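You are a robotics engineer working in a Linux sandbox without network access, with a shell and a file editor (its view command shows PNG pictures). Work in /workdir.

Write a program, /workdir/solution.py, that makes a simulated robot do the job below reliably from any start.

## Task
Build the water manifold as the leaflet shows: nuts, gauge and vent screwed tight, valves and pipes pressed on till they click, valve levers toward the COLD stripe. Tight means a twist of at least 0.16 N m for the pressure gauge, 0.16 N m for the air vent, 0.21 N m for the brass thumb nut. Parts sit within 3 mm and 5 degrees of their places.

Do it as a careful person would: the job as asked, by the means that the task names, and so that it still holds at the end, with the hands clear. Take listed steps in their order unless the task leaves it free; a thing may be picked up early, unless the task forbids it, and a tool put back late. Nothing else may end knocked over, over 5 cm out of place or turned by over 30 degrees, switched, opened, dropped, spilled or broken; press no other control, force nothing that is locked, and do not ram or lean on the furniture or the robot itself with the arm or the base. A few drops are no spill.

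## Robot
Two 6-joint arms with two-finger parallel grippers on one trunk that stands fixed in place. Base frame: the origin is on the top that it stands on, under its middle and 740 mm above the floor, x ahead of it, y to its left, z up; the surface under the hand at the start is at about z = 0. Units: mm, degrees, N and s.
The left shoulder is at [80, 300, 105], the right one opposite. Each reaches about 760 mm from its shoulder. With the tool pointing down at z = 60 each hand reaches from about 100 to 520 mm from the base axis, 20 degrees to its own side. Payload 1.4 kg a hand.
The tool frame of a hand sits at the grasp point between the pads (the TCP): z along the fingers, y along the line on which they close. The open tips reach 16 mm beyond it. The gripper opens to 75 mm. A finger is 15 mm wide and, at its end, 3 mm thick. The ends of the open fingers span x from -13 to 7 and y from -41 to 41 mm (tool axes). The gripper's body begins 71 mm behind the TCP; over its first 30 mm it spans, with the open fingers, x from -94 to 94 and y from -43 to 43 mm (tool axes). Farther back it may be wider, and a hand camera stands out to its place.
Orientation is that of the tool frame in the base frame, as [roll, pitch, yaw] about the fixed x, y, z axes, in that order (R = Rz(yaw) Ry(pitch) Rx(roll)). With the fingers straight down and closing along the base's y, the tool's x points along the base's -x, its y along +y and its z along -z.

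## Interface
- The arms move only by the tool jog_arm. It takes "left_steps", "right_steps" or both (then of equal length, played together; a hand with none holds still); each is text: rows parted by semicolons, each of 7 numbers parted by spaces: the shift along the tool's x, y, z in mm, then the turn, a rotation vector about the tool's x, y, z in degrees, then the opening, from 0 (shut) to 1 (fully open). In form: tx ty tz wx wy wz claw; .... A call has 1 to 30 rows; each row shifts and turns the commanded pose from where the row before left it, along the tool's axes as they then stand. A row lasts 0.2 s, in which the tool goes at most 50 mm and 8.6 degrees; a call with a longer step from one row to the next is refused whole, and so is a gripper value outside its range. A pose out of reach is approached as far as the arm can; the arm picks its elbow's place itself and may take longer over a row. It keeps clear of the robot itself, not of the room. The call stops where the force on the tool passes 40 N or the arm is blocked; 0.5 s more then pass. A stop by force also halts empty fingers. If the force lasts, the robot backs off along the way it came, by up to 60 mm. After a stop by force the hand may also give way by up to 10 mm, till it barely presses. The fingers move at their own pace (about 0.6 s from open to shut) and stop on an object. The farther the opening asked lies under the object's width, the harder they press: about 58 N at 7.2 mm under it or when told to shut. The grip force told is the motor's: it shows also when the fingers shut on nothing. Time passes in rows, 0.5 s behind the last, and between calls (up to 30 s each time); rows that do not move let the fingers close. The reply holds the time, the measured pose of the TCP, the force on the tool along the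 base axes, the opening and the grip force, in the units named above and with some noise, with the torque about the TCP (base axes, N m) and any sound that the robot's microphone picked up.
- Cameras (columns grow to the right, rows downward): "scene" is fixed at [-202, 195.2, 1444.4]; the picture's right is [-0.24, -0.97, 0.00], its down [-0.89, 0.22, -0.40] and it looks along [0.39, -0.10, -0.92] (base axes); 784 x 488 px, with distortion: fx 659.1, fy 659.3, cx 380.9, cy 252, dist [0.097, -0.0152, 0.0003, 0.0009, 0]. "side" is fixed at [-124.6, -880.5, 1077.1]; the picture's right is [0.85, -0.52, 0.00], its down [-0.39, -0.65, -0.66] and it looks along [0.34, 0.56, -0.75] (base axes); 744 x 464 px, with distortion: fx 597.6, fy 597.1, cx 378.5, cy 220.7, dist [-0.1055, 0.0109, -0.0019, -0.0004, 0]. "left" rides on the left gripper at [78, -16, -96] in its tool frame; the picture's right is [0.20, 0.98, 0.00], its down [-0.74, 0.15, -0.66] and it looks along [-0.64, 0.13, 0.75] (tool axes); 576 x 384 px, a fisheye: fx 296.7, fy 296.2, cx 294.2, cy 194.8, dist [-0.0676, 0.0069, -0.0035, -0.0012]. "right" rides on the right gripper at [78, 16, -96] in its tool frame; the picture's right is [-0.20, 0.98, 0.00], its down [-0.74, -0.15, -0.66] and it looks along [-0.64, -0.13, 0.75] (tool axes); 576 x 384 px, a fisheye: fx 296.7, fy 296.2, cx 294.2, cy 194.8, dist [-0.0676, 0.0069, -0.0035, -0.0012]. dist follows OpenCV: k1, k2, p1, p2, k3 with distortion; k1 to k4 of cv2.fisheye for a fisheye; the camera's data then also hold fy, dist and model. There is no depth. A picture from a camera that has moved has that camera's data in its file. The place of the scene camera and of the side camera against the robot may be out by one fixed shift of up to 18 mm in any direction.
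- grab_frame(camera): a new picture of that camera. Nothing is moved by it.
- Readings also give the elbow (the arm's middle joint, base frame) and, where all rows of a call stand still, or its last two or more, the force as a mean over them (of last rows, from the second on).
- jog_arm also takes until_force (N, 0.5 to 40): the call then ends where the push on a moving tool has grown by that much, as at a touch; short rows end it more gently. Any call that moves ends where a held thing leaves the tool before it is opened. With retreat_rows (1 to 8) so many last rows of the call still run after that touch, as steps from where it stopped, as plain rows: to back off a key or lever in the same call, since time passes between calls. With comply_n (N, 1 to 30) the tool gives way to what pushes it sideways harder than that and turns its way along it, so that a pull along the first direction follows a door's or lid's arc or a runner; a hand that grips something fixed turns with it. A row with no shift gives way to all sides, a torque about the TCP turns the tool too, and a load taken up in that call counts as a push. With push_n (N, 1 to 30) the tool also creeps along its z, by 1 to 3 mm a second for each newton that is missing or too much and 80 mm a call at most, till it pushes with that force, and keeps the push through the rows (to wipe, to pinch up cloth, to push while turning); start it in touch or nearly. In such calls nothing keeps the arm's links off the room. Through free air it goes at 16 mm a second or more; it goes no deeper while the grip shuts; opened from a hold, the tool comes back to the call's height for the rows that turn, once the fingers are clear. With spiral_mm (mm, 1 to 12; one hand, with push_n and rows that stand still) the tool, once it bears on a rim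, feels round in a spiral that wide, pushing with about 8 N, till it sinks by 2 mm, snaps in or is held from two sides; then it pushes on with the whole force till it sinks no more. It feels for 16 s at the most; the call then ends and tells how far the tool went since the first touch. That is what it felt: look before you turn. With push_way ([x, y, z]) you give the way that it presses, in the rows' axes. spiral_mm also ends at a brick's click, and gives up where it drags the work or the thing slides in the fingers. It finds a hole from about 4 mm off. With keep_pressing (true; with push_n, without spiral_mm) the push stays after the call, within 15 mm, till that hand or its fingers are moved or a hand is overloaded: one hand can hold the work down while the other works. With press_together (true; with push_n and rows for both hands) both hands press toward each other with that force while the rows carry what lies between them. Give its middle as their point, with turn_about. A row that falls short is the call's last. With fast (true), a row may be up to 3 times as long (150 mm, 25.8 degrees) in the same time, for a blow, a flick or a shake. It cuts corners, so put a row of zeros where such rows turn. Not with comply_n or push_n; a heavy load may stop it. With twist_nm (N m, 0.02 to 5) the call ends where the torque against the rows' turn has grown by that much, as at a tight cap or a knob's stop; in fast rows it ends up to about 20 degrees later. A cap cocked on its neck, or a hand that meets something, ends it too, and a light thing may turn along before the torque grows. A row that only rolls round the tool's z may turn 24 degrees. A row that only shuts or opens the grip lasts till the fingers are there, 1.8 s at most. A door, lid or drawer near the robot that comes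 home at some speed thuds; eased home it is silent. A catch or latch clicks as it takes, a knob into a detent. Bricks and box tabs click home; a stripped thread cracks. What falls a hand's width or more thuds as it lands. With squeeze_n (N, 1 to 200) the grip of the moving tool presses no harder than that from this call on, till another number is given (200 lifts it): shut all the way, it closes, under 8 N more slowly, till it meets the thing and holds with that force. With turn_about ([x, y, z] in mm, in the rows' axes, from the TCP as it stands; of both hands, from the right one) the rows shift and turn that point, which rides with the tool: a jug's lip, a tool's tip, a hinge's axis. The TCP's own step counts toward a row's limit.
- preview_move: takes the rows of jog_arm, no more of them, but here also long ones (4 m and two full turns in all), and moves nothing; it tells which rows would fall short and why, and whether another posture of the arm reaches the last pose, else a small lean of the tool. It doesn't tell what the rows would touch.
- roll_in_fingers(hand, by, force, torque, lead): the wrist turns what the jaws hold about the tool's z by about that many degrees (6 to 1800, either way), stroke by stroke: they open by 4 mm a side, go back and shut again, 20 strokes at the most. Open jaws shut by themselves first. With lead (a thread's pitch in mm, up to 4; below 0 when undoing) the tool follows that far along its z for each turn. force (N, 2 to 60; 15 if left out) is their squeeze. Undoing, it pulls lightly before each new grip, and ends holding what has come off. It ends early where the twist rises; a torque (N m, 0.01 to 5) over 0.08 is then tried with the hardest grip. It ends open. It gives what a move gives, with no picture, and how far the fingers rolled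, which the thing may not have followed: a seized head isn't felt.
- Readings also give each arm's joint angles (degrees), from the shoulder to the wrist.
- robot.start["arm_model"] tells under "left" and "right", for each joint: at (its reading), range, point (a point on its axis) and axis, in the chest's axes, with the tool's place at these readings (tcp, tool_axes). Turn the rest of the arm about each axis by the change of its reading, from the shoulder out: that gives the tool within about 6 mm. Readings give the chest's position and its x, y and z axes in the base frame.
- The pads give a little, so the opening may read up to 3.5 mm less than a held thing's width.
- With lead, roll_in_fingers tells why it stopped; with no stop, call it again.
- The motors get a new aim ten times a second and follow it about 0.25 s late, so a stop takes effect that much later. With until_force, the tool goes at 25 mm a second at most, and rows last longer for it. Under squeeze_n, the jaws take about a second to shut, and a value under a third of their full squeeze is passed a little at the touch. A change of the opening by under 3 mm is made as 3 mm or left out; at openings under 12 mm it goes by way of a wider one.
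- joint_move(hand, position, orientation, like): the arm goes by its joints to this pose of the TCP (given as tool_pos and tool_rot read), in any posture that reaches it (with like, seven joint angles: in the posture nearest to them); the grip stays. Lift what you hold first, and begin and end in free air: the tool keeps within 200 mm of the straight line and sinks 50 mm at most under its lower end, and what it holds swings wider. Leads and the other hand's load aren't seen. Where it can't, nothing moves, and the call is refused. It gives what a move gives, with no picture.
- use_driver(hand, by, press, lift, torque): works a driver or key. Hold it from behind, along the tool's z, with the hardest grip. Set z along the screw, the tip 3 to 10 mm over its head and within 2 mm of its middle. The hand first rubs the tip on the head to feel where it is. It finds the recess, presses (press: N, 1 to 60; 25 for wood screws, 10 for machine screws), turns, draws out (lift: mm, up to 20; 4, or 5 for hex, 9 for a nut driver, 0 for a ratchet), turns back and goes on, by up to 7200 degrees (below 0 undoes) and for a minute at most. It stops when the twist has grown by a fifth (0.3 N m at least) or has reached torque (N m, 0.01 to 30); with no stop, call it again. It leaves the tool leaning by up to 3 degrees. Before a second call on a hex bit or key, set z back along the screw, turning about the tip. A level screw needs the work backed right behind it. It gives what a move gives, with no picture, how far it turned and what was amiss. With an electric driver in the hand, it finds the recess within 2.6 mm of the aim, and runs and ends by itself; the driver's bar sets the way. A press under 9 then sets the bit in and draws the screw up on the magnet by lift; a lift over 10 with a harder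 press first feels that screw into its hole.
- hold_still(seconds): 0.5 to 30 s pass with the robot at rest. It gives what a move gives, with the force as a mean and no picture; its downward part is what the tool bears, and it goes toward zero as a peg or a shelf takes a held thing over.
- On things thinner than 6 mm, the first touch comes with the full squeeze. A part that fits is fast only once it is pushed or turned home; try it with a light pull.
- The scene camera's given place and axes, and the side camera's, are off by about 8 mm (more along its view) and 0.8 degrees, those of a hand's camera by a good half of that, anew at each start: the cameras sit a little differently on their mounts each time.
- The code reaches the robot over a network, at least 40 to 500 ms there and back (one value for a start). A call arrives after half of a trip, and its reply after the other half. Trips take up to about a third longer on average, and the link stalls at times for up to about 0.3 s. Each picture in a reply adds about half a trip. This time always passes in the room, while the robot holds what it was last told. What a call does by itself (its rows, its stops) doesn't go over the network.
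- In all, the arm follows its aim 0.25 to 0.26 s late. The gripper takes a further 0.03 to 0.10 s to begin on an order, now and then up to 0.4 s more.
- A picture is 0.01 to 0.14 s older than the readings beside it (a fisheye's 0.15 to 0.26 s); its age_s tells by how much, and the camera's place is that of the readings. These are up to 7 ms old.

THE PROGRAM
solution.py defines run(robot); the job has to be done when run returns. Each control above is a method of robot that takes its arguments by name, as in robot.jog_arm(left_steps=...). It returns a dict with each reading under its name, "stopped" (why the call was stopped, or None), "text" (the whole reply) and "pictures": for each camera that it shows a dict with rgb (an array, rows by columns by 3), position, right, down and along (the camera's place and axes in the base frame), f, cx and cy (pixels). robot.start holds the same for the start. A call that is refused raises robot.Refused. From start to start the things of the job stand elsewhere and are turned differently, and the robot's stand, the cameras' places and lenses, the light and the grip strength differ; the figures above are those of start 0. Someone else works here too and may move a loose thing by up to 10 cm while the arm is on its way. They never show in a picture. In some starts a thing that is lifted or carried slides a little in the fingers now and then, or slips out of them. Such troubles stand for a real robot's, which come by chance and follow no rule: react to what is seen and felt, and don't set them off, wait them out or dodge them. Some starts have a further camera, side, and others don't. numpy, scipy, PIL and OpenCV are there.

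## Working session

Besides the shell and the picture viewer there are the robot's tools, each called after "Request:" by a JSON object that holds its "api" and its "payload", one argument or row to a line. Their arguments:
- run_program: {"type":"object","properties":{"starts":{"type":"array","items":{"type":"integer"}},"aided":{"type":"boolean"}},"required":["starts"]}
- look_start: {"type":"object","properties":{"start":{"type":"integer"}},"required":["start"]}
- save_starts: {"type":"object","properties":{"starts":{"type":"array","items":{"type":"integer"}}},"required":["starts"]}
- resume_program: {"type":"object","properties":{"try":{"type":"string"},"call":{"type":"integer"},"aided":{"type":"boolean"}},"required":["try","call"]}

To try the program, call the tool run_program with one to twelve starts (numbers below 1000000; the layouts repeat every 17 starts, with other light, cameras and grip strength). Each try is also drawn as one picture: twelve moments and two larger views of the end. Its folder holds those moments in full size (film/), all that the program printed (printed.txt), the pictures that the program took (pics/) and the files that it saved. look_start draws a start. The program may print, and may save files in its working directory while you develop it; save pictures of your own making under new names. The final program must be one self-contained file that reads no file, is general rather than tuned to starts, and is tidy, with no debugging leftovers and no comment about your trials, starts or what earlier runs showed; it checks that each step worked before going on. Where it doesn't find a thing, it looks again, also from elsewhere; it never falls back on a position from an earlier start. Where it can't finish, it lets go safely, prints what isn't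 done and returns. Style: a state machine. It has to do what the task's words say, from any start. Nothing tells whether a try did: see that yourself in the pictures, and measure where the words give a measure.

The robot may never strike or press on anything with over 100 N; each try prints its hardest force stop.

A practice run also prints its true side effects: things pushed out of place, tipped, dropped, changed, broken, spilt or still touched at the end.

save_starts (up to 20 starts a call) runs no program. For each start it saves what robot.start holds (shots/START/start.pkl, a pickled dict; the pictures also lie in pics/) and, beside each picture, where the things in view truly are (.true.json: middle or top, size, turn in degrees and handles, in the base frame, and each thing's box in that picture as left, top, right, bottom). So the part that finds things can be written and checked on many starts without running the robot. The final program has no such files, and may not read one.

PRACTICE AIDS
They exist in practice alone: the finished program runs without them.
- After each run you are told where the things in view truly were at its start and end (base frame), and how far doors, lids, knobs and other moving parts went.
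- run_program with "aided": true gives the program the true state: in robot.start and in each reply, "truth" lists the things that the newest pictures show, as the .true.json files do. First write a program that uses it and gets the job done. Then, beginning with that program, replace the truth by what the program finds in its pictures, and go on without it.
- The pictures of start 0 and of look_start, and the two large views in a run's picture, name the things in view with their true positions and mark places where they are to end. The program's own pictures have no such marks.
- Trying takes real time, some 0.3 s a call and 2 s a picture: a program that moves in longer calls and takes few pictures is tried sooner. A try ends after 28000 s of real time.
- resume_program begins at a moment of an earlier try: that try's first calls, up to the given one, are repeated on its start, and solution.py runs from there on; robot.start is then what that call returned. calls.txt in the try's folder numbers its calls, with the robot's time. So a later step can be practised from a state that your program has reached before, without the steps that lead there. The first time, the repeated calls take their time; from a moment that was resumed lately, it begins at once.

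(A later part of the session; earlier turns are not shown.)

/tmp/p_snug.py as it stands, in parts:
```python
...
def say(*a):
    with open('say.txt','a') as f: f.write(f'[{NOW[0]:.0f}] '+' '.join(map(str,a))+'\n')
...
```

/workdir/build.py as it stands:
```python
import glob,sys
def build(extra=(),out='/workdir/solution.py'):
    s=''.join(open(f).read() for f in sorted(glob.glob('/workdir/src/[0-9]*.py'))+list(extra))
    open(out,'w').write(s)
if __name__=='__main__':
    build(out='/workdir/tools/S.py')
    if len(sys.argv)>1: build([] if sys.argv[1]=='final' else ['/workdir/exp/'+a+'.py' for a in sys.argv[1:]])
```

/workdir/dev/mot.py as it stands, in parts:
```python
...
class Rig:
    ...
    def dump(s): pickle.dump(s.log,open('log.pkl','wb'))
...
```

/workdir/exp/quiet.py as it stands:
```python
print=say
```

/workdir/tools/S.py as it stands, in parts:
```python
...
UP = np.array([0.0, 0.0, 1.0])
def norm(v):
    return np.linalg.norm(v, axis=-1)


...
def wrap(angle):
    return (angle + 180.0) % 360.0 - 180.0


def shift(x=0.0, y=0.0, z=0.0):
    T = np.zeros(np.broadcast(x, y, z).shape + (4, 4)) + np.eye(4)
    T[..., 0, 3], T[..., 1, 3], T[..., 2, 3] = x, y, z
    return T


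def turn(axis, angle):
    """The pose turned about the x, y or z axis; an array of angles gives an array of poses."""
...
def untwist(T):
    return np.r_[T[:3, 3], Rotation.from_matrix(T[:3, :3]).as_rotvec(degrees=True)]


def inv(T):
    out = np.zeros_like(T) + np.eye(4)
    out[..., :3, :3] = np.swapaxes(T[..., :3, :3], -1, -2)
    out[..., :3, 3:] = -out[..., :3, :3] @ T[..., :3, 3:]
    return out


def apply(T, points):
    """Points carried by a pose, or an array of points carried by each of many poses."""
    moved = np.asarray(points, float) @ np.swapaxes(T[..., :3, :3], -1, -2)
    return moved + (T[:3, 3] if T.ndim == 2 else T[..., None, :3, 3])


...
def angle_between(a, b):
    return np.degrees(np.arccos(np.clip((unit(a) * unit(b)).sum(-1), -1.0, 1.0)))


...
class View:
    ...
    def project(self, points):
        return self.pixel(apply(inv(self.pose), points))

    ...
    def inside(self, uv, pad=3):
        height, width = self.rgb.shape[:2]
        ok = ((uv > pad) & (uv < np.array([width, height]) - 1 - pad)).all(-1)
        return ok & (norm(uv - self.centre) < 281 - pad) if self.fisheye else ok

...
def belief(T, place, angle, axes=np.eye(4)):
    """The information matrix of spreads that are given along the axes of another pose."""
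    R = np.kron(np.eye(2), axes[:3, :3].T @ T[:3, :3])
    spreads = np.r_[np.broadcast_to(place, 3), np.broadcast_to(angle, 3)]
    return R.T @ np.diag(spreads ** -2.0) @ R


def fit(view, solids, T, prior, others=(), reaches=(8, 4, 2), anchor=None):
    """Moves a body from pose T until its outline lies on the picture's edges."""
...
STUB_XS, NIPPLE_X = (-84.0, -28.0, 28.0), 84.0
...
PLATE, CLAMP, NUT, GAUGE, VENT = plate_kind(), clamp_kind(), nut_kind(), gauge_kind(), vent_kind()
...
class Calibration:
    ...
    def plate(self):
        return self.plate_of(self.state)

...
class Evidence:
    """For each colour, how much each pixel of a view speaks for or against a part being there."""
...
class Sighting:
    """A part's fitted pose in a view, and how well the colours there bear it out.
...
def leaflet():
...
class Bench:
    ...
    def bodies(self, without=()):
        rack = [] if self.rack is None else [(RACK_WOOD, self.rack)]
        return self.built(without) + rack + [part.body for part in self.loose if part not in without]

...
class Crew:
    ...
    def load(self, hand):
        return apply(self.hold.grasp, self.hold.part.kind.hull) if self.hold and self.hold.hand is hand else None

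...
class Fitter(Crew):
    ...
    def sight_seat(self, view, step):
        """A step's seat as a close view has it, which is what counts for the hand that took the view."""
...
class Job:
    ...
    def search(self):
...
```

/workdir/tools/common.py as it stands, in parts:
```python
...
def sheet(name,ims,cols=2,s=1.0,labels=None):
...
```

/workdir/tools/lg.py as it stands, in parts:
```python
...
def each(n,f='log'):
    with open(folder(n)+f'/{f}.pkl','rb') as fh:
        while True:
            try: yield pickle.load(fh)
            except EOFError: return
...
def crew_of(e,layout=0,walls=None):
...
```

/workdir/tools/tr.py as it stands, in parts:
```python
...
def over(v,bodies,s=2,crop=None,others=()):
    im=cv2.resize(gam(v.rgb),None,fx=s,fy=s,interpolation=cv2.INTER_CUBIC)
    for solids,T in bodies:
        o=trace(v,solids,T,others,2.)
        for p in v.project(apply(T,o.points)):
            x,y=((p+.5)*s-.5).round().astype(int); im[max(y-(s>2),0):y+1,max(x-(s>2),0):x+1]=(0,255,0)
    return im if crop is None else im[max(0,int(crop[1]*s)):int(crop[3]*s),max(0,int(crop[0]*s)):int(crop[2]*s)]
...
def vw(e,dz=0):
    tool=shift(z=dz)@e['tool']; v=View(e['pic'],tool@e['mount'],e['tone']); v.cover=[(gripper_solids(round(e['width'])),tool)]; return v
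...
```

```bash
cd /workdir; python build.py >/dev/null; cat > tools/t122.py <<'E'
from lg import *
import pickle
out=[]
for d in sorted(glob.glob('/workdir/runs/0*')):
    run=d.split('/')[-1]
    if run[:3] not in ('015','016','018','020','021'): continue
    try:
      for e in each(run):
        if e['step'] is None or e['step']<8 or not e['truth'] or e.get('hold'): continue
        if not any(k in e['tag'] for k in ('see_placed','face_step')): continue
        if not e['steps'][e['step']][0]: continue
        P=[t for t in e['truth'] if 'backplate' in t['name']]
        if not P: continue
        T=shift(*P[0]['centre'][:2])@turn('z',P[0]['yaw'])
        tr={}
        for k,st in enumerate(leaflet()) if False else []: pass
        for t in e['truth']:
            if 'valve' in t['name']:
                c=apply(inv(T),t['centre'])
                for k,(y,x) in enumerate([(y,x) for y in (37.5,-37.5) for x in STUB_XS]):
                    if norm(c-[x,y,76])<4: tr[8+k]=wrap(t['yaw']-P[0]['yaw'])
        e={k:v for k,v in e.items() if k not in ('chart','truth','bodies')}; e['run']=run; e['tr']=tr
        out.append(e)
    except Exception as ex: print(run,ex)
print(len(out), sum(e['step']<14 for e in out))
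pickle.dump(out,open('/workdir/dev/levers.pkl','wb'))
print([ (e['step'],e['tr'].get(e['step'])) for e in out if e['step']<14][:60])
E
cd tools; time python t122.py; ls -la ../dev/levers.pkl
```

```text
015_start69 [Errno 2] No such file or directory: '/workdir/runs/015_start69/log.pkl'
015_start70 [Errno 2] No such file or directory: '/workdir/runs/015_start70/log.pkl'
015_start71 [Errno 2] No such file or directory: '/workdir/runs/015_start71/log.pkl'
015_start72 [Errno 2] No such file or directory: '/workdir/runs/015_start72/log.pkl'
015_start73 [Errno 2] No such file or directory: '/workdir/runs/015_start73/log.pkl'
015_start74 [Errno 2] No such file or directory: '/workdir/runs/015_start74/log.pkl'
015_start75 [Errno 2] No such file or directory: '/workdir/runs/015_start75/log.pkl'
015_start76 [Errno 2] No such file or directory: '/workdir/runs/015_start76/log.pkl'
015_start78 [Errno 2] No such file or directory: '/workdir/runs/015_start78/log.pkl'
015_start80 [Errno 2] No such file or directory: '/workdir/runs/015_start80/log.pkl'
015_start82 [Errno 2] No such file or directory: '/workdir/runs/015_start82/log.pkl'
015_start84 [Errno 2] No such file or directory: '/workdir/runs/015_start84/log.pkl'
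016_start85 [Errno 2] No such file or directory: '/workdir/runs/016_start85/log.pkl'
016_start86 [Errno 2] No such file or directory: '/workdir/runs/016_start86/log.pkl'
016_start87 [Errno 2] No such file or directory: '/workdir/runs/016_start87/log.pkl'
016_start88 [Errno 2] No such file or directory: '/workdir/runs/016_start88/log.pkl'
016_start89 [Errno 2] No such file or directory: '/workdir/runs/016_start89/log.pkl'
016_start90 [Errno 2] No such file or directory: '/workdir/runs/016_start90/log.pkl'
016_start91 [Errno 2] No such file or directory: '/workdir/runs/016_start91/log.pkl'
016_start92 [Errno 2] No such file or directory: '/workdir/runs/016_start92/log.pkl'
016_start93 [Errno 2] No such file or directory: '/workdir/runs/016_start93/log.pkl'
016_start94 [Errno 2] No such file or directory: '/workdir/runs/016_start94/log.pkl'
016_start95 [Errno 2] No such file or directory: '/workdir/runs/016_start95/log.pkl'
016_start96 [Errno 2] No such file or directory: '/workdir/runs/016_start96/log.pkl'
018_start100 [Errno 2] No such file or directory: '/workdir/runs/018_start100/log.pkl'
018_start102 [Errno 2] No such file or directory: '/workdir/runs/018_start102/log.pkl'
018_start104 [Errno 2] No such file or directory: '/workdir/runs/018_start104/log.pkl'
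018_start106 [Errno 2] No such file or directory: '/workdir/runs/018_start106/log.pkl'
018_start120 [Errno 2] No such file or directory: '/workdir/runs/018_start120/log.pkl'
018_start126 [Errno 2] No such file or directory: '/workdir/runs/018_start126/log.pkl'
018_start128 [Errno 2] No such file or directory: '/workdir/runs/018_start128/log.pkl'
018_start156 [Errno 2] No such file or directory: '/workdir/runs/018_start156/log.pkl'
018_start97 [Errno 2] No such file or directory: '/workdir/runs/018_start97/log.pkl'
018_start98 [Errno 2] No such file or directory: '/workdir/runs/018_start98/log.pkl'
018_start99 [Errno 2] No such file or directory: '/workdir/runs/018_start99/log.pkl'
66 57
[(8, None), (8, None), (8, None), (11, None), (11, None), (11, None), (9, None), (12, None), (12, None), (12, None), (12, None), (12, None), (10, None), (10, None), (10, None), (8, None), (11, None), (11, None), (11, None), (9, None), (11, None), (11, None), (11, None), (9, None), (12, None), (12, None), (12, None), (10, None), (10, None), (10, None), (8, None), (8, None), (8, None), (11, None), (11, None), (11, None), (9, None), (9, None), (9, None), (12, None), (12, None), (12, None), (12, None), (12, None), (12, None), (10, None), (10, None), (10, None), (8, None), (12, None), (8, None), (9, None), (12, None), (9, None), (8, None), (12, None), (9, None)]
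-rw-r--r-- 1 agent agent 44156228 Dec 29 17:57 ../dev/levers.pkl
real	0m4.212s
user	0m1.603s
sys	0m2.477s
```

```bash
cd /workdir; cat > tools/t123.py <<'E'
from lg import *
ims=[]
for e in each('023_start366'):
    if e['n'] in (136,138):
        v=vw(e); C=crew_of(e); st=C.bench.steps[13]; c=v.project(apply(C.bench.plate@st.seat,[0,-8,28])); crop=(c[0]-70,max(0,c[1]-75),c[0]+70,c[1]+65)
        b=[x for x in e['bodies'] if 'valve' in x[0]]
        print(e['n'],[(round(untwist(inv(C.bench.plate@st.seat)@x[1])[5],1),round(x[2],2)) for x in b])
        best=max(b,key=lambda x:x[2])
        ims+= [over(v,[],5,crop),over(v,[(st.kind.solids,best[1])],5,crop)]
sheet('a',ims,2)
E
cd tools; python t123.py
```

```text
136 [(np.float64(-69.9), 0.54), (np.float64(-58.9), 0.61), (np.float64(-50.3), 0.6), (np.float64(-40.3), 0.49), (np.float64(-29.7), 0.47), (np.float64(-19.4), 0.47), (np.float64(-5.5), 0.64), (np.float64(-1.7), 0.65), (np.float64(9.0), 0.58), (np.float64(21.6), 0.59), (np.float64(28.5), 0.57), (np.float64(39.2), 0.55), (np.float64(49.8), 0.53), (np.float64(60.2), 0.53), (np.float64(69.8), 0.51)]
138 [(np.float64(-70.3), 0.62), (np.float64(-59.9), 0.65), (np.float64(-51.4), 0.65), (np.float64(-39.7), 0.56), (np.float64(-30.0), 0.53), (np.float64(-20.1), 0.55), (np.float64(-9.1), 0.57), (np.float64(0.8), 0.7), (np.float64(7.0), 0.69), (np.float64(19.1), 0.66), (np.float64(28.9), 0.59), (np.float64(39.2), 0.59), (np.float64(49.7), 0.62), (np.float64(60.1), 0.63), (np.float64(70.2), 0.55)]
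```

View /workdir/v/a.png

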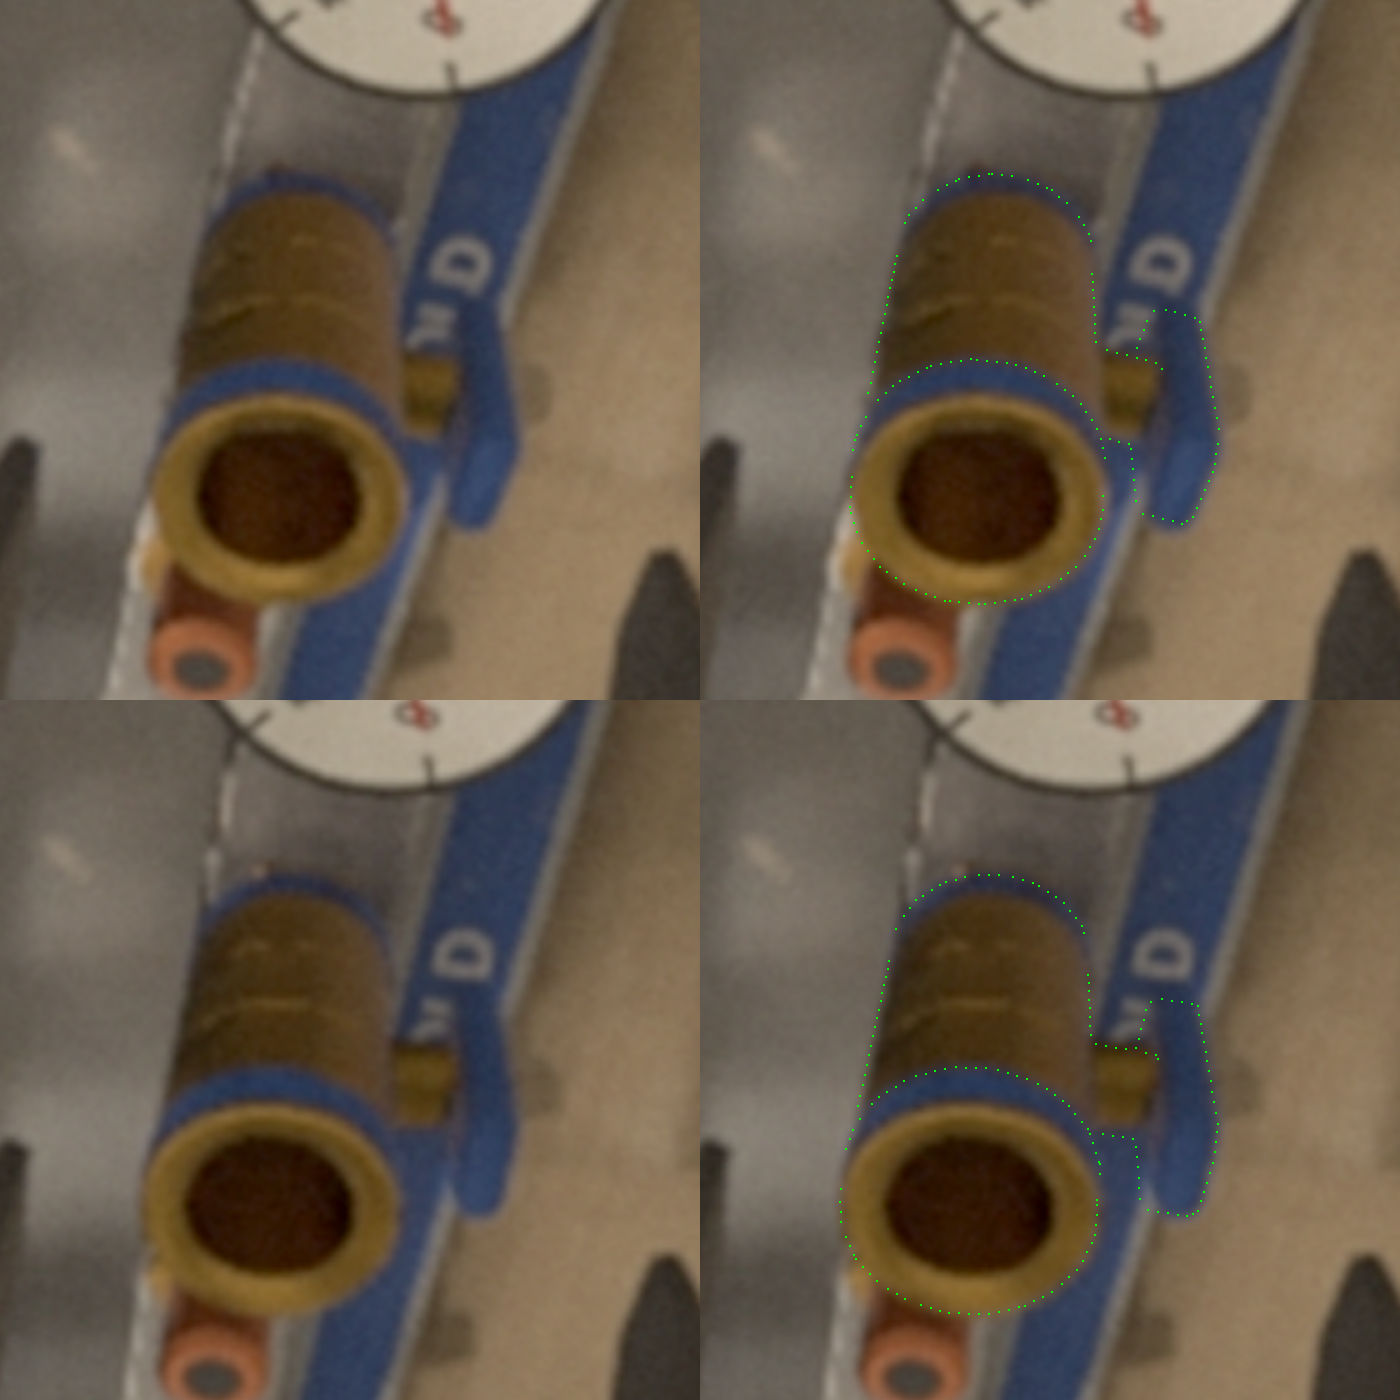

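```bash
cd /workdir; for d in runs/01[568]* runs/02[01]*; do grep -B2 "truth .*valve" $d/say.txt | grep -v '^--' | paste - - - | sed -E "s/.*#([0-9]+) seat.*placed\? fit ([0-9.]+) n([0-9]+) share ([0-9.]+) vis ([0-9.]+) \[(.*)\] turned.*fast (True|False).*truth (.*)/\1 \2 \7 [\6] \8/" | sed "s|^|$(basename $d) |"; done > dev/levers.txt; wc -l dev/levers.txt; grep True dev/levers.txt | cut -c1-170 | awk 'NR%6==0' | head -50; ls runs/018_start100/pics | head -8; cat runs/018_start100/pics/$(ls runs/018_start100/pics | grep json | sed -n 5p)
```

```text
360 dev/levers.txt
015_start72 67 0.59 True [-0.2, -0.7, 1.7, 0.1, -0.0, -2.9] red shutoff valve [-29.5, 31.5, 76.0] -5 0 [48.0, 104.0] plate [330.0, 104.0] -89.0
015_start72 99 0.60 True [0.5, -0.6, 0.6, 0.4, -0.1, 1.4] blue shutoff valve [29.2, -43.5, 76.0] 2 1 [48.0, 104.0] plate [330.0, 104.0] -89.0
015_start78 78 0.67 True [0.5, -0.7, 2.3, -0.2, -0.3, 1.2] red shutoff valve [-84.0, 32.3, 76.0] 0 1 [48.0, 105.0] plate [278.0, 193.0] 111.0
015_start82 83 0.67 True [-0.7, -0.8, 1.8, 0.0, -0.2, 1.5] blue shutoff valve [27.5, -44.0, 76.0] 1 1 [48.0, 104.0] plate [298.0, -16.0] 2.0
015_start84 57 0.60 True [-0.4, -0.5, 0.9, 0.3, 0.2, -2.1] red shutoff valve [-27.1, 31.1, 76.0] -2 1 [48.0, 104.0] plate [298.0, 33.0] -92.0
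016_start85 118 0.57 True [-0.0, -0.7, 1.5, 0.2, -0.2, 0.7] blue shutoff valve [-83.6, -42.9, 76.0] 0 0 [48.0, 104.0] plate [318.0, 36.0] -92.0
016_start86 145 0.56 True [0.3, -1.0, 2.1, 0.1, -0.1, 0.8] blue shutoff valve [-83.8, -44.5, 76.0] 1 0 [48.0, 104.0] plate [301.0, 95.0] -89.0
016_start89 100 0.59 True [0.2, -0.4, 1.0, 0.1, 0.3, -0.2] red shutoff valve [-27.5, 30.5, 76.0] 1 1 [48.0, 104.0] plate [330.0, 104.0] -89.0
016_start90 97 0.64 True [0.3, -0.6, 0.7, -0.0, -0.3, 0.5] red shutoff valve [-83.7, 30.7, 76.0] 0 0 [48.0, 104.0] plate [380.0, 117.0] -66.0
016_start91 93 0.67 True [0.3, -0.6, 0.4, 0.2, -0.2, 0.4] red shutoff valve [-27.0, 31.0, 76.0] 0 0 [48.0, 104.0] plate [325.0, 100.0] -90.0
016_start92 86 0.68 True [-0.2, -0.5, 1.4, -0.0, 0.2, -0.3] red shutoff valve [-28.9, 31.1, 76.0] 0 1 [48.0, 104.0] plate [334.0, -189.0] -176.0
016_start93 109 0.71 True [0.4, 0.0, 0.5, -0.0, 0.2, -0.7] red shutoff valve [26.5, 30.5, 76.0] 0 0 [48.0, 104.0] plate [166.0, 30.0] 91.0
016_start94 114 0.70 True [0.4, -0.5, 1.4, 0.1, 0.3, 0.3] red shutoff valve [-29.1, 31.0, 76.0] 0 0 [48.0, 104.0] plate [273.0, 106.0] 88.0
016_start95 115 0.72 True [1.1, -0.9, 1.5, 0.0, 0.3, 0.8] red shutoff valve [-27.7, 31.0, 76.0] 0 0 [48.0, 104.0] plate [278.0, 193.0] 111.0
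016_start96 99 0.70 True [0.2, -0.7, 1.4, 0.2, -0.0, -0.5] red shutoff valve [27.6, 30.8, 76.0] -1 0 [48.0, 104.0] plate [353.0, 177.0] -16.0
018_start100 70 0.62 True [-0.1, -1.1, 1.6, 0.3, 0.0, -0.2] red shutoff valve [-85.0, 32.0, 76.0] 0 0 [48.0, 104.0] plate [325.0, 50.0] -90.0
018_start102 99 0.61 True [-0.4, -0.5, -0.9, 0.1, -0.1, -0.6] red shutoff valve [-84.1, 31.1, 76.0] -2 1 [48.0, 105.0] plate [319.0, 37.0] -92.0
018_start104 97 0.61 True [-1.4, -0.4, 1.1, 0.1, 0.0, -0.7] red shutoff valve [-85.0, 31.0, 76.0] -1 0 [48.0, 104.0] plate [326.0, 50.0] -90.0
018_start106 76 0.61 True [0.3, -0.4, 0.1, 0.6, 0.4, 0.1] red shutoff valve [-82.5, 31.4, 76.0] 1 1 [48.0, 104.0] plate [330.0, 104.0] -89.0
018_start120 90 0.56 True [0.5, -0.5, 1.0, -0.1, -0.0, -0.1] red shutoff valve [-83.5, 31.5, 76.0] 0 1 [48.0, 104.0] plate [301.0, 95.0] -89.0
018_start126 78 0.70 True [-0.1, -0.7, 1.8, -0.0, 0.0, -0.1] red shutoff valve [-84.5, 31.5, 76.0] 1 1 [48.0, 104.0] plate [334.0, -190.0] -177.0
018_start128 89 0.67 True [1.6, 0.2, 0.8, 0.3, 0.2, 0.8] red shutoff valve [28.9, 31.0, 76.0] 0 0 [48.0, 104.0] plate [273.0, 106.0] 88.0
018_start156 103 0.63 True [-0.7, -0.7, 1.4, 0.1, -0.2, 0.1] red shutoff valve [-84.6, 31.5, 76.0] 1 0 [48.0, 104.0] plate [320.0, -327.0] 179.0
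018_start97 93 0.63 True [-0.1, -0.7, 2.0, -0.3, -0.3, 0.3] red shutoff valve [-84.0, 30.9, 76.0] 0 1 [48.0, 105.0] plate [328.0, 32.0] -88.0
018_start98 79 0.61 True [0.2, -0.8, 0.8, 0.7, 0.1, -0.2] red shutoff valve [29.0, 30.6, 76.0] 0 1 [48.0, 104.0] plate [235.0, 14.0] -52.0
018_start99 93 0.74 True [-0.4, -0.8, 1.3, 0.0, 0.0, 0.3] red shutoff valve [29.1, 32.0, 76.0] 1 0 [48.0, 104.0] plate [298.0, -16.0] 2.0
020_start300 [166] PICK 8:red valve ([172.7, -140.5, 11.9], 0.55)	[166]    route left grip 117  tilt 0 finish 999 onward 45	[175]    #25 admit red valve [249.6, -225.8, 1
020_start300 114 0.57 True [0.0, -0.7, 0.5, 0.4, -0.1, -0.2] blue shutoff valve [-82.9, -44.6, 76.0] 0 1 [48.0, 105.0] plate [353.0, 177.0] -16.0
020_start302 [278] RECOVER 2:clamp 	[278] INSPECT 2:clamp ([255.1, 48.5, 20.5], 0.12)	[283]    #41 admit blue valve [489.2, 35.8, 11.1] q0.48 fit 0.59 share 0.82 tilt 90 
020_start303 62 0.69 True [-0.3, -0.3, 0.9, 0.1, 0.5, 3.2] blue shutoff valve [-26.6, -44.1, 76.0] 2 1 [48.0, 105.0] plate [298.0, -16.0] 2.0
020_start303 [875] SEARCH left lacking ['nut', 'red valve', 'blue valve'] -> CHOOSE	[881]    anchor False	[885]    #117 admit blue valve [136.6, -364.3, 11.5] q0.47 fit 0
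020_start304 [777] RECOVER 9:red valve 	[786]    anchor False	[786]    #97 admit red valve [206.8, -74.2, 10.9] q0.63 fit 0.77 share 0.95 tilt 91 rest True truth ('red sh
020_start305 [977] RECOVER 8:red valve 	[984]    anchor False	[984]    #116 admit red valve [190.0, -399.3, 13.1] q0.75 fit 0.75 share 0.95 tilt 90 rest True truth ('red 
020_start306 [786] RECOVER 12:blue valve 	[794]    anchor False	[794]    #92 admit blue valve [181.2, -103.6, 11.3] q0.48 fit 0.62 share 0.90 tilt 90 rest True truth ('bl
020_start307 [817] RECOVER 10:red valve 	[824] SEARCH left lacking ['red valve', 'blue pipe'] -> CHOOSE	[829]    #92 admit red valve [343.9, 333.7, 11.6] q0.67 fit 0.85 s
020_start308 [297]    #41 admit blue valve [152.6, -292.2, 11.5] q0.68 fit 0.75 share 0.92 tilt 90 rest True truth ('blue shutoff valve', [-0.6, 1.2, -0.5], 126.0, 90)	[3
020_start308 [981]    #106 admit blue valve [159.8, 59.4, 11.0] q0.59 fit 0.85 share 0.92 tilt 90 rest True truth ('blue shutoff valve', [0.2, 0.6, 0.0], 110.0, 90)	[998]
020_start309 [878]    #118 admit blue valve [604.0, -535.1, 11.3] q0.40 fit 0.55 share 0.82 tilt 90 rest True truth ('blue shutoff valve', [-3.0, -1.9, -0.3], 84.0, 90)	[
020_start310 [979]    #106 admit vent [241.8, 10.2, 15.4] q0.43 fit 0.58 share 0.67 tilt 90 rest True truth ('air vent', [151.2, -409.2, -0.4], 96.0, 90)	[979] SEARCH lef
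020_start311 [899] SEARCH left lacking ['red valve', 'blue pipe'] -> CHOOSE	[905]    #97 admit blue pipe [322.3, 86.9, 8.0] q0.75 fit 0.90 share 0.96 tilt 90 rest True tr
021_start322 [515] PICK 4:nut ([517.6, -185.9, 13.9], 0.49)	[515]    route left grip 0  tilt 49 finish 41 onward 41	[520]    #60 admit blue valve [504.7, -164.9, 12.0] re
021_start324 53 0.64 True [0.4, -1.0, 1.5, 0.4, -0.4, -1.1] red shutoff valve [-84.5, 31.5, 76.0] -1 0 [48.0, 104.0] plate [301.0, 95.0] -89.0
021_start327 [470] Setback in state ENTER: dropped on purpose	[470] RECOVER 12:blue valve 	[476]    #57 admit blue valve [425.6, 43.1, 10.3] rel [61.7, 95.6, 10.3] q0.58 
021_start328 [1056]    #116 admit clamp [332.4, 108.6, 12.0] rel [-12.6, -47.6, 12.0] q0.45 fit 0.77 share 1.08 tilt 2 rest False truth ('clamp bar', [214.6, 359.4, -6.0]ls: cannot access 'runs/018_start100/pics': No such file or directory
ls: cannot access 'runs/018_start100/pics': No such file or directory
cat: runs/018_start100/pics/: No such file or directory
```

```bash
cd /workdir; cat > tools/t124.py <<'E'
import re,numpy as np
R=[]
for l in open('/workdir/dev/levers.txt'):
    m=re.match(r'(\S+) (\d+) ([\d.]+) True \[(.*?)\] (red|blue) shutoff valve \[(.*?)\] (-?\d+) ',l)
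    if m: R.append((m[1],int(m[2]),m[5],float(m[4].split(',')[-1]),int(m[7])))
for c in ('red','blue'):
    a=np.array([r[3:] for r in R if r[2]==c]); e=a[:,0]-a[:,1]
    print(c,len(a),'err mean',e.mean().round(2),'sd',e.std().round(2),'max',abs(e).max(),'truth sd',a[:,1].std().round(2),'slope',np.polyfit(a[:,1],a[:,0],1).round(2))
print([r for r in R if abs(r[3]-r[4])>1.9 or abs(r[4])>2])
E
python tools/t124.py; ls runs/020_start300 runs/022_* | head -30; ls runs/020_start300/pics | head -5
```

```text
red 104 err mean 0.1 sd 0.91 max 3.7 truth sd 5.23 slope [0.95 0.06]
blue 92 err mean -1.82 sd 17.31 max 166.8 truth sd 19.22 slope [0.2  0.86]
[('015_start72', 56, 'red', 6.0, 7), ('015_start72', 67, 'red', -2.9, -5), ('015_start72', 69, 'red', -3.1, -4), ('015_start78', 55, 'red', 4.3, 7), ('015_start78', 57, 'red', 1.6, 3), ('015_start78', 67, 'red', -3.3, -7), ('015_start78', 69, 'red', -2.7, -4), ('015_start78', 71, 'red', -1.5, -3), ('015_start84', 44, 'red', 6.0, 6), ('015_start84', 46, 'red', 2.3, 3), ('015_start84', 53, 'red', -2.5, -5), ('015_start84', 55, 'red', -2.8, -4), ('016_start85', 108, 'red', 2.2, 0), ('016_start94', 153, 'blue', -1.7, 1), ('018_start104', 121, 'red', 0.1, -2), ('018_start104', 138, 'blue', 0.1, -2), ('020_start300', 61, 'red', 19.4, 20), ('020_start300', 112, 'blue', -20.6, -20), ('020_start302', 87, 'blue', 0.2, 167), ('020_start303', 60, 'blue', -17.0, -14), ('020_start303', 102, 'red', -28.4, -29), ('020_start304', 86, 'blue', 41.6, 42), ('020_start305', 111, 'blue', 8.3, 8), ('020_start307', 66, 'blue', 30.9, 31), ('020_start307', 117, 'red', -20.3, -21), ('020_start309', 131, 'blue', 43.1, 43), ('020_start310', 98, 'red', -29.5, -29), ('020_start310', 120, 'blue', 42.7, 42), ('020_start311', 45, 'blue', 7.6, 7), ('021_start331',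 58, 'blue', -2.3, -3)]
runs/020_start300:
calls.txt
film
film.png
log.pkl
pics
printed.txt
say.txt
solution.py
trace.pkl

runs/022_start340:
calls.txt
film
film.png
log.pkl
pics
printed.txt
say.txt
solution.py
trace.pkl

runs/022_start341:
calls.txt
film
film.png
log.pkl
pics
printed.txt
say.txt
000_left.json
000_left.png
000_right.json
000_right.png
000_scene.json
```

```bash
cd /workdir; sed -i "s/('015','016','018','020','021')/('020','021')/; s/norm(c-\[x,y,76\])<4/norm(c-[x,y,76])<9/; s/ or e.get('hold'): continue/: continue/; s/('see_placed','face_step')/('see_placed','face_step','enter')/; s/if not e\['steps'\]\[e\['step'\]\]\[0\]: continue/if not any(x[0] for x in e['steps'][8:14]): continue/" tools/t122.py; cd tools; python t122.py | cut -c1-900; grep -n -A12 -B22 "#87 seat" ../runs/020_start302/say.txt | cut -c1-200
```

```text
88 74
[(8, 20.0), (8, 20.0), (8, 0.0), (11, None), (11, -20.0), (11, -20.0), (11, 0.0), (9, None), (12, None), (12, -14.0), (12, -14.0), (12, 2.0), (12, 2.0), (12, -1.0), (10, None), (10, -29.0), (10, -29.0), (10, 0.0), (8, 0.0), (11, None), (11, 42.0), (11, 42.0), (11, 1.0), (9, None), (9, 0.0), (11, 8.0), (11, 8.0), (11, -1.0), (9, 1.0), (12, None), (12, 31.0), (12, 31.0), (12, 1.0), (10, None), (10, -21.0), (10, -21.0), (10, -1.0), (8, -21.0), (8, -21.0), (8, 0.0), (11, None), (11, 43.0), (11, 43.0), (11, 0.0), (9, -29.0), (9, -29.0), (9, 0.0), (12, None), (12, 42.0), (12, 42.0), (12, 0.0), (12, 7.0), (12, 7.0), (12, 0.0), (10, None), (10, -30.0), (10, -30.0), (10, 0.0), (8, 0.0), (9, None)]
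221-[666] INSPECT 9:red valve ([473.7, 433.6, 12.9], 0.69)
222-[671] PICK 9:red valve ([475.1, 434.4, 13.2], 0.7)
223-[671]    route left grip 123  tilt 50 finish 999 onward 23
224-[685]    #81 took q0.70 [474.1, 433.5, 13.4] width 37.4 F [0.5, 0.2, -2.8]
225-[685] CARRY 9:red valve 
226-[685]    #82 feel 0.61 [-1.2, -0.3, -1.2] [0.5, -0.9, -2.5]
227-[685]    stop at [290.0, 320.0, 0.0]
228-[694]    #83 feel 0.70 [-0.3, -0.1, 0.2] [-0.1, -0.0, 0.4]
229-[704] PICK 9:red valve ([282.4, 321.5, 28.0], 0.45)
230-[704]    route left grip 17  tilt 0 finish 1 onward 1
231-[718]    #84 took q0.70 [282.7, 321.4, 28.4] width 23.4 F [0.6, 0.3, -2.7]
232-[718] CARRY 9:red valve 
233-[718]    #85 feel 0.72 [0.6, -0.3, -1.9] [0.1, -0.5, -0.2]
234-[718] ENTER 9:red valve 
235-[722]    #86 feel 0.65 [0.2, 0.0, -0.3] [-0.3, -0.4, 0.6]
236-[722]    #86 seat [('assembly', 0.62, 1096), ('red bar', 0.56, 486)] [-0.1, -0.9, 0.4, 0.1, 0.1, -0.0]
237-[727]    peck [0.7, -0.4, 11.4] tilt 1 F [1.9, -0.1, 6.2]
238-[730]    ! ['press', 'bear_down', 'exert'] heard: snap
239-[730]    exert 22 tool [247.1, 60.6, 93.3] F [-0.6, 0.1, 20.7]
240-[731]    exert 0 tool [247.0, 58.3, 95.6] F [-0.8, 0.3, 0.8]
241-[731]    pressed True [-0.5, -0.1, 0.5]
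242-[736] CHECK 9:red valve 
243:[736]    #87 seat [('assembly', 0.55, 1198), ('red bar', 0.48, 548)] [-0.0, -0.3, 0.7, 0.1, -0.0, -0.1]
244-[736]    placed? fit 0.68 n104 share 0.84 vis 1.00 [0.6, -0.5, 1.3, 0.1, 0.2, 0.2] turned 0 fast True
245-[736]    truth blue shutoff valve [139.7, 214.5, 11.0] 167 90 [-5.0, 27.0] plate [235.0, 14.0] -52.0
246-[736] PICK 12:blue valve ([212.8, -456.0, 11.9], 0.69)
247-[736]    route right grip 149  tilt 35 finish 87 onward 23
248-[743]    anchor False
249-[758]    #88 took q0.80 [212.9, -455.0, 12.8] width 37.1 F [-0.3, -1.2, -2.7]
250-[758] CARRY 12:blue valve 
251-[758]    #89 feel 0.65 [1.6, 0.4, -1.5] [-1.3, -0.2, -0.6]
252-[758]    stop at [350.0, 140.0, 0.0]
253-[769]    #90 feel 0.69 [0.0, -0.1, 0.1] [-0.3, 0.2, -0.4]
254-[778] PICK 12:blue valve ([343.6, 140.1, 28.0], 0.45)
255-[778]    route left grip 3  tilt 0 finish 1 onward 1
```

```bash
cd /workdir; cat > tools/t125.py <<'E'
from lg import *
import pickle
out=[]
for d in sorted(glob.glob('/workdir/runs/02[23]*')):
    run=d.split('/')[-1]
    for e in each(run):
        if e['step'] is None or not 8<=e['step']<14 or 'see_placed' not in e['tag']: continue
        e={k:v for k,v in e.items() if k not in ('chart','truth','bodies')}; e['run']=run; e['tr']={}
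        out.append(e)
print(len(out)); pickle.dump(out,open('/workdir/dev/levers2.pkl','wb'))
ims=[];lab=[]
for e in out[::7][:20]:
    v=vw(e); C=crew_of(e); st=C.bench.steps[e['step']]; pose=C.sight_seat(v,st)
    f=fit(v,st.kind.solids,pose,belief(pose,(1.5,1.5,3),(1,1,6)),C.bench.bodies([st]),(8,5,3,2))
    c=v.project(apply(f.pose,[0,-14,28])); crop=(c[0]-40,max(0,c[1]-40),c[0]+40,max(0,c[1]-40)+80)
    eye=apply(inv(pose),v.eye)
    ims.append(over(v,[(st.kind.solids,f.pose)],4,crop)); lab.append(f"{e['run'][-3:]} {e['n']} {eye.round().astype(int)}")
sheet('a',ims,5,1,lab)
E
cd tools; python t125.py
```

```text
150
```

View /workdir/v/a.png

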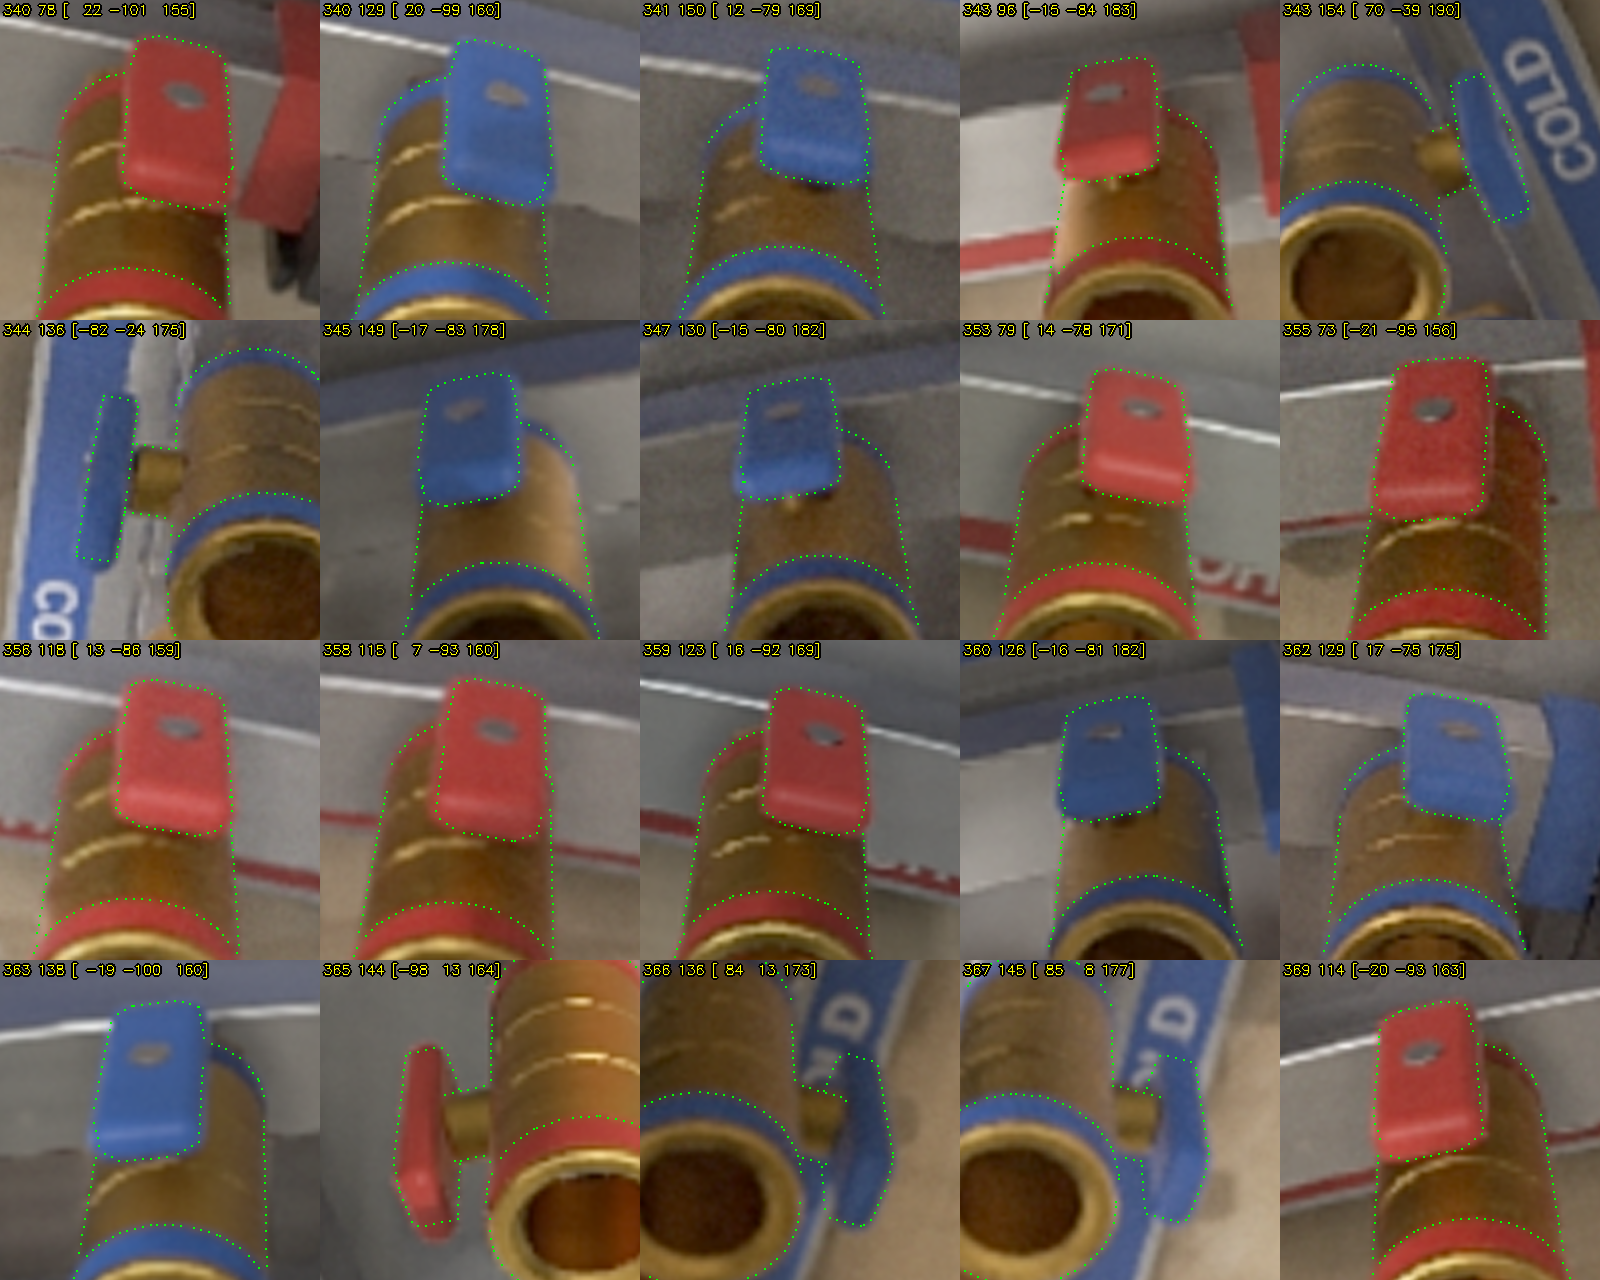

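```bash
cd /workdir; cat > tools/t126.py <<'E'
import sys,collections
from lg import *
rng=np.random.default_rng(0); R=[]; cnt=collections.Counter()
for d in sorted(glob.glob('/workdir/runs/'+sys.argv[1]+'*')):
    run=d.split('/')[-1]; c2=collections.Counter()
    for e in each(run):
        if e['plate'] is None or e['step'] is None or e['hold']: continue
        C=None
        for k,st in enumerate(LEAF:=globals().setdefault('L0',leaflet())):
            placed=e['steps'][k][0] or (run.endswith('368') and k in(2,3) and e['t']>388)
            if not placed and any(not e['steps'][j][0] for j,o in enumerate(LEAF) if o.panel<st.panel-1): continue
            if st.kind is CLAMP and (e['steps'][k+2][0] or not (e['steps'][0][0] and e['steps'][1][0])): continue
            if k in range(8,14) and e['steps'][k+6][0]: continue
            if k<2 and e['steps'][2][0]|e['steps'][3][0]: continue
            if not placed and st.carrier is not None and not e['steps'][LEAF.index(st.carrier)][0]: continue
            c=apply(e['plate']@st.seat,st.kind.middle); eye=(e['tool']@e['mount'])[:3,3]; dist=norm(c-eye); steep=angle_between(c-eye,-UP)
            key=(st.kind.name.split()[-1],placed)
            if not(150<dist<300 and steep<42) or c2[key]>=(3 if key[0]=='clamp' else 1): continue
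            v=vw(e)
            if not v.inside(v.project(c),40): continue
            C=crew_of(e); s=C.bench.steps[k]; s.placed=True; s.fast=e['steps'][k][1] or not placed
            try: pose=C.sight_seat(v,s)@shift(z=s.rise)
            except Setback: continue
            f=fit(v,s.kind.solids,pose,belief(pose,(1.5,1.5,3.0),(1,1,4)),C.bench.bodies([s]),(8,5,3,2)); S=Sighting(Evidence(v),s.kind,f)
            if S.visible<.6: continue
            c2[key]+=1; R.append((*key,run[-3:],e['n'],round(dist),round(steep),round(f.score,2),round(S.share,2),S.clear))
import pickle; pickle.dump(R,open('/workdir/dev/pres'+sys.argv[1]+'.pkl','wb'))
E
cd tools; (timeout 500 python t126.py 022 & timeout 500 python t126.py 023; wait); python - <<'E'
import pickle,numpy as np
R=pickle.load(open('../dev/pres022.pkl','rb'))+pickle.load(open('../dev/pres023.pkl','rb'))
for k in sorted({r[:2] for r in R}):
    a=np.array([r[6:] for r in R if r[:2]==k],float)
    print(k,len(a),'fit',np.percentile(a[:,0],[0,10,50,90,100]).round(2),'share',np.percentile(a[:,1],[0,10,50,90,100]).round(2),'clear',a[:,2].mean().round(2))
print([r[2:] for r in R if r[0]=='clamp' and r[1]])
E
```

```text
('bar', False) 9 fit [0.01 0.01 0.02 0.04 0.06] share [0.19 0.19 0.23 0.26 0.28] clear 0.0
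('bar', True) 22 fit [0.54 0.6  0.67 0.73 0.74] share [0.27 0.31 0.36 0.4  0.46] clear 0.36
('clamp', True) 20 fit [0.38 0.53 0.68 0.81 0.91] share [0.58 0.7  0.83 0.88 0.93] clear 0.95
('gauge', False) 13 fit [0.01 0.01 0.03 0.07 0.14] share [-0.45 -0.4   0.12  0.32  0.38] clear 0.0
('gauge', True) 22 fit [0.72 0.79 0.84 0.86 0.9 ] share [0.77 0.81 0.86 0.9  0.92] clear 1.0
('nut', False) 4 fit [0.   0.   0.   0.01 0.01] share [-0.4  -0.4  -0.39 -0.39 -0.39] clear 0.0
('nut', True) 23 fit [0.63 0.66 0.78 0.84 0.84] share [0.79 0.82 0.88 0.9  0.9 ] clear 1.0
('pipe', False) 18 fit [0.   0.   0.02 0.06 0.09] share [-0.61 -0.6  -0.5  -0.3  -0.03] clear 0.0
('pipe', True) 22 fit [0.77 0.84 0.9  0.94 0.96] share [0.81 0.82 0.86 0.89 0.95] clear 1.0
('valve', False) 23 fit [0.   0.02 0.04 0.09 0.11] share [-0.6  -0.49 -0.21 -0.16 -0.13] clear 0.0
('valve', True) 22 fit [0.58 0.59 0.66 0.7  0.73] share [0.67 0.74 0.81 0.84 0.85] clear 1.0
('vent', False) 21 fit [0.01 0.01 0.03 0.1  0.15] share [-0.43 -0.32 -0.07  0.02  0.09] clear 0.0
('vent', True) 23 fit [0.58 0.61 0.67 0.79 0.83] share [0.65 0.71 0.83 0.88 0.9 ] clear 1.0
[('340', 31, 152, 33, 0.69, 0.88, True), ('341', 47, 273, 26, 0.76, 0.7, True), ('342', 54, 276, 31, 0.77, 0.81, True), ('343', 49, 159, 31, 0.64, 0.86, True), ('343', 56, 161, 21, 0.79, 0.76, True), ('344', 51, 151, 33, 0.67, 0.87, True), ('345', 45, 162, 23, 0.53, 0.93, True), ('347', 40, 152, 32, 0.52, 0.81, True), ('353', 36, 151, 24, 0.81, 0.84, True), ('359', 46, 155, 29, 0.67, 0.87, True), ('359', 58, 180, 31, 0.75, 0.82, True), ('360', 48, 153, 33, 0.62, 0.77, True), ('360', 55, 157, 24, 0.76, 0.8, True), ('365', 56, 155, 32, 0.38, 0.89, False), ('365', 63, 153, 32, 0.66, 0.88, True), ('367', 60, 161, 30, 0.85, 0.86, True), ('368', 50, 244, 22, 0.8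, 0.8, True), ('368', 52, 233, 26, 0.67, 0.58, True), ('368', 53, 197, 25, 0.91, 0.69, True), ('369', 47, 158, 30, 0.65, 0.88, True)]
```

```bash
cd /workdir; python - <<'E'
import re,glob,collections,numpy as np
R=collections.defaultdict(list)
for f in sorted(glob.glob('runs/01[68]*/say.txt')+glob.glob('runs/019*/say.txt')+glob.glob('runs/02*/say.txt')):
    L=open(f).read().split('\n'); kind=None
    for i,l in enumerate(L):
        m=re.search(r'CHECK \d+:(.*) ',l)
        if m: kind=m[1].split()[-1]
        m=re.search(r'placed\? fit ([\d.]+) n(\d+) share (-?[\d.]+) vis ([\d.]+)',l)
        if m: R[kind].append((float(m[1]),float(m[3]),float(m[4]),f.split('/')[1],l[:7],any('not on its seat' in x for x in L[i:i+3]),next((x[9:80] for x in L[i:i+2] if 'truth' in x),'')))
for k,v in R.items():
    a=np.array([x[:3] for x in v]); print(k,len(v),'fit',np.percentile(a[:,0],[0,1,5,50]).round(2),'share',np.percentile(a[:,1],[0,1,5,50]).round(2),'vis',a[:,2].min())
    for x in v:
        if x[0]<.4: print('    ',x)
E
sed -n 1,200p src/09_planning.py | grep -n "def \|class " ; cat build.py
```

```text
bar 167 fit [0.54 0.54 0.58 0.67] share [0.06 0.14 0.27 0.37] vis 0.5
clamp 118 fit [0.33 0.39 0.49 0.68] share [0.08 0.37 0.7  0.82] vis 0.91
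     (0.39, 0.89, 1.0, '023_start365', '[397]  ', False, '')
     (0.33, 0.08, 1.0, '023_start368', '[388]  ', True, '')
nut 231 fit [0.37 0.55 0.59 0.71] share [0.24 0.73 0.8  0.88] vis 1.0
     (0.37, 0.24, 1.0, '023_start369', '[580]  ', False, '')
gauge 116 fit [0.62 0.62 0.66 0.8 ] share [0.56 0.69 0.72 0.82] vis 1.0
vent 120 fit [0.56 0.57 0.59 0.67] share [0.65 0.67 0.69 0.77] vis 1.0
valve 389 fit [0.48 0.5  0.54 0.63] share [0.3  0.52 0.58 0.75] vis 0.78
pipe 452 fit [0.59 0.66 0.77 0.9 ] share [0.72 0.75 0.79 0.86] vis 0.85
12:def tilt_of(tools):
16:def top_of(kind, poses):
20:def opening_for(width, room):
24:def lifted(tools, by):
31:def leaned(arm, tools):
44:def hovering(arm, tools, tops):
49:def pose_costs(terrain, tools, widths, tops, straight):
73:def widest_opening(terrain, tool, width, rooms=(WIDE_GAP, 15, NARROW_GAP, 7)):
80:def longest_arc(terrain, seat, hold, width, top, straight, room=0.0):
91:def exposure(bench, places):
97:def pinches(kind, pose, chance, count=2000):
123:def stops_for(bench, part, stances):
133:    def room_round(points):
159:class Plan:
169:class Route:
175:    def __init__(self, bench, hands, part, step, bold=False):
184:    def terrain(self, hand):
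188:    def costs(self, hand, poses, holds, widths, straight=8.0):
197:    def tool_costs(self, hand, tools, widths, tops, straight):
import glob,sys
def build(extra=(),out='/workdir/solution.py'):
    s=''.join(open(f).read() for f in sorted(glob.glob('/workdir/src/[0-9]*.py'))+list(extra))
    open(out,'w').write(s)
if __name__=='__main__':
    build(out='/workdir/tools/S.py')
    if len(sys.argv)>1: build([] if sys.argv[1]=='final' else ['/workdir/exp/'+a+'.py' for a in sys.argv[1:]])
```

```bash
cd /workdir/tools; sed -e "s/150<dist<300 and steep<42/st.kind is CLAMP and not placed and 100<dist<400 and steep<58/; s/dev\/pres/dev\/presb/; s/v.project(c),40/v.project(c),20/" t126.py > t127.py; (timeout 500 python t127.py 022 & timeout 500 python t127.py 023; wait); python - <<'E'
import pickle,numpy as np
R=pickle.load(open('../dev/presb022.pkl','rb'))+pickle.load(open('../dev/presb023.pkl','rb'))
print([r[2:] for r in R])
E
```

```text
[('340', 28, 214, 54, 0.14, -0.1, False), ('356', 55, 322, 45, 0.23, -0.31, False)]
```

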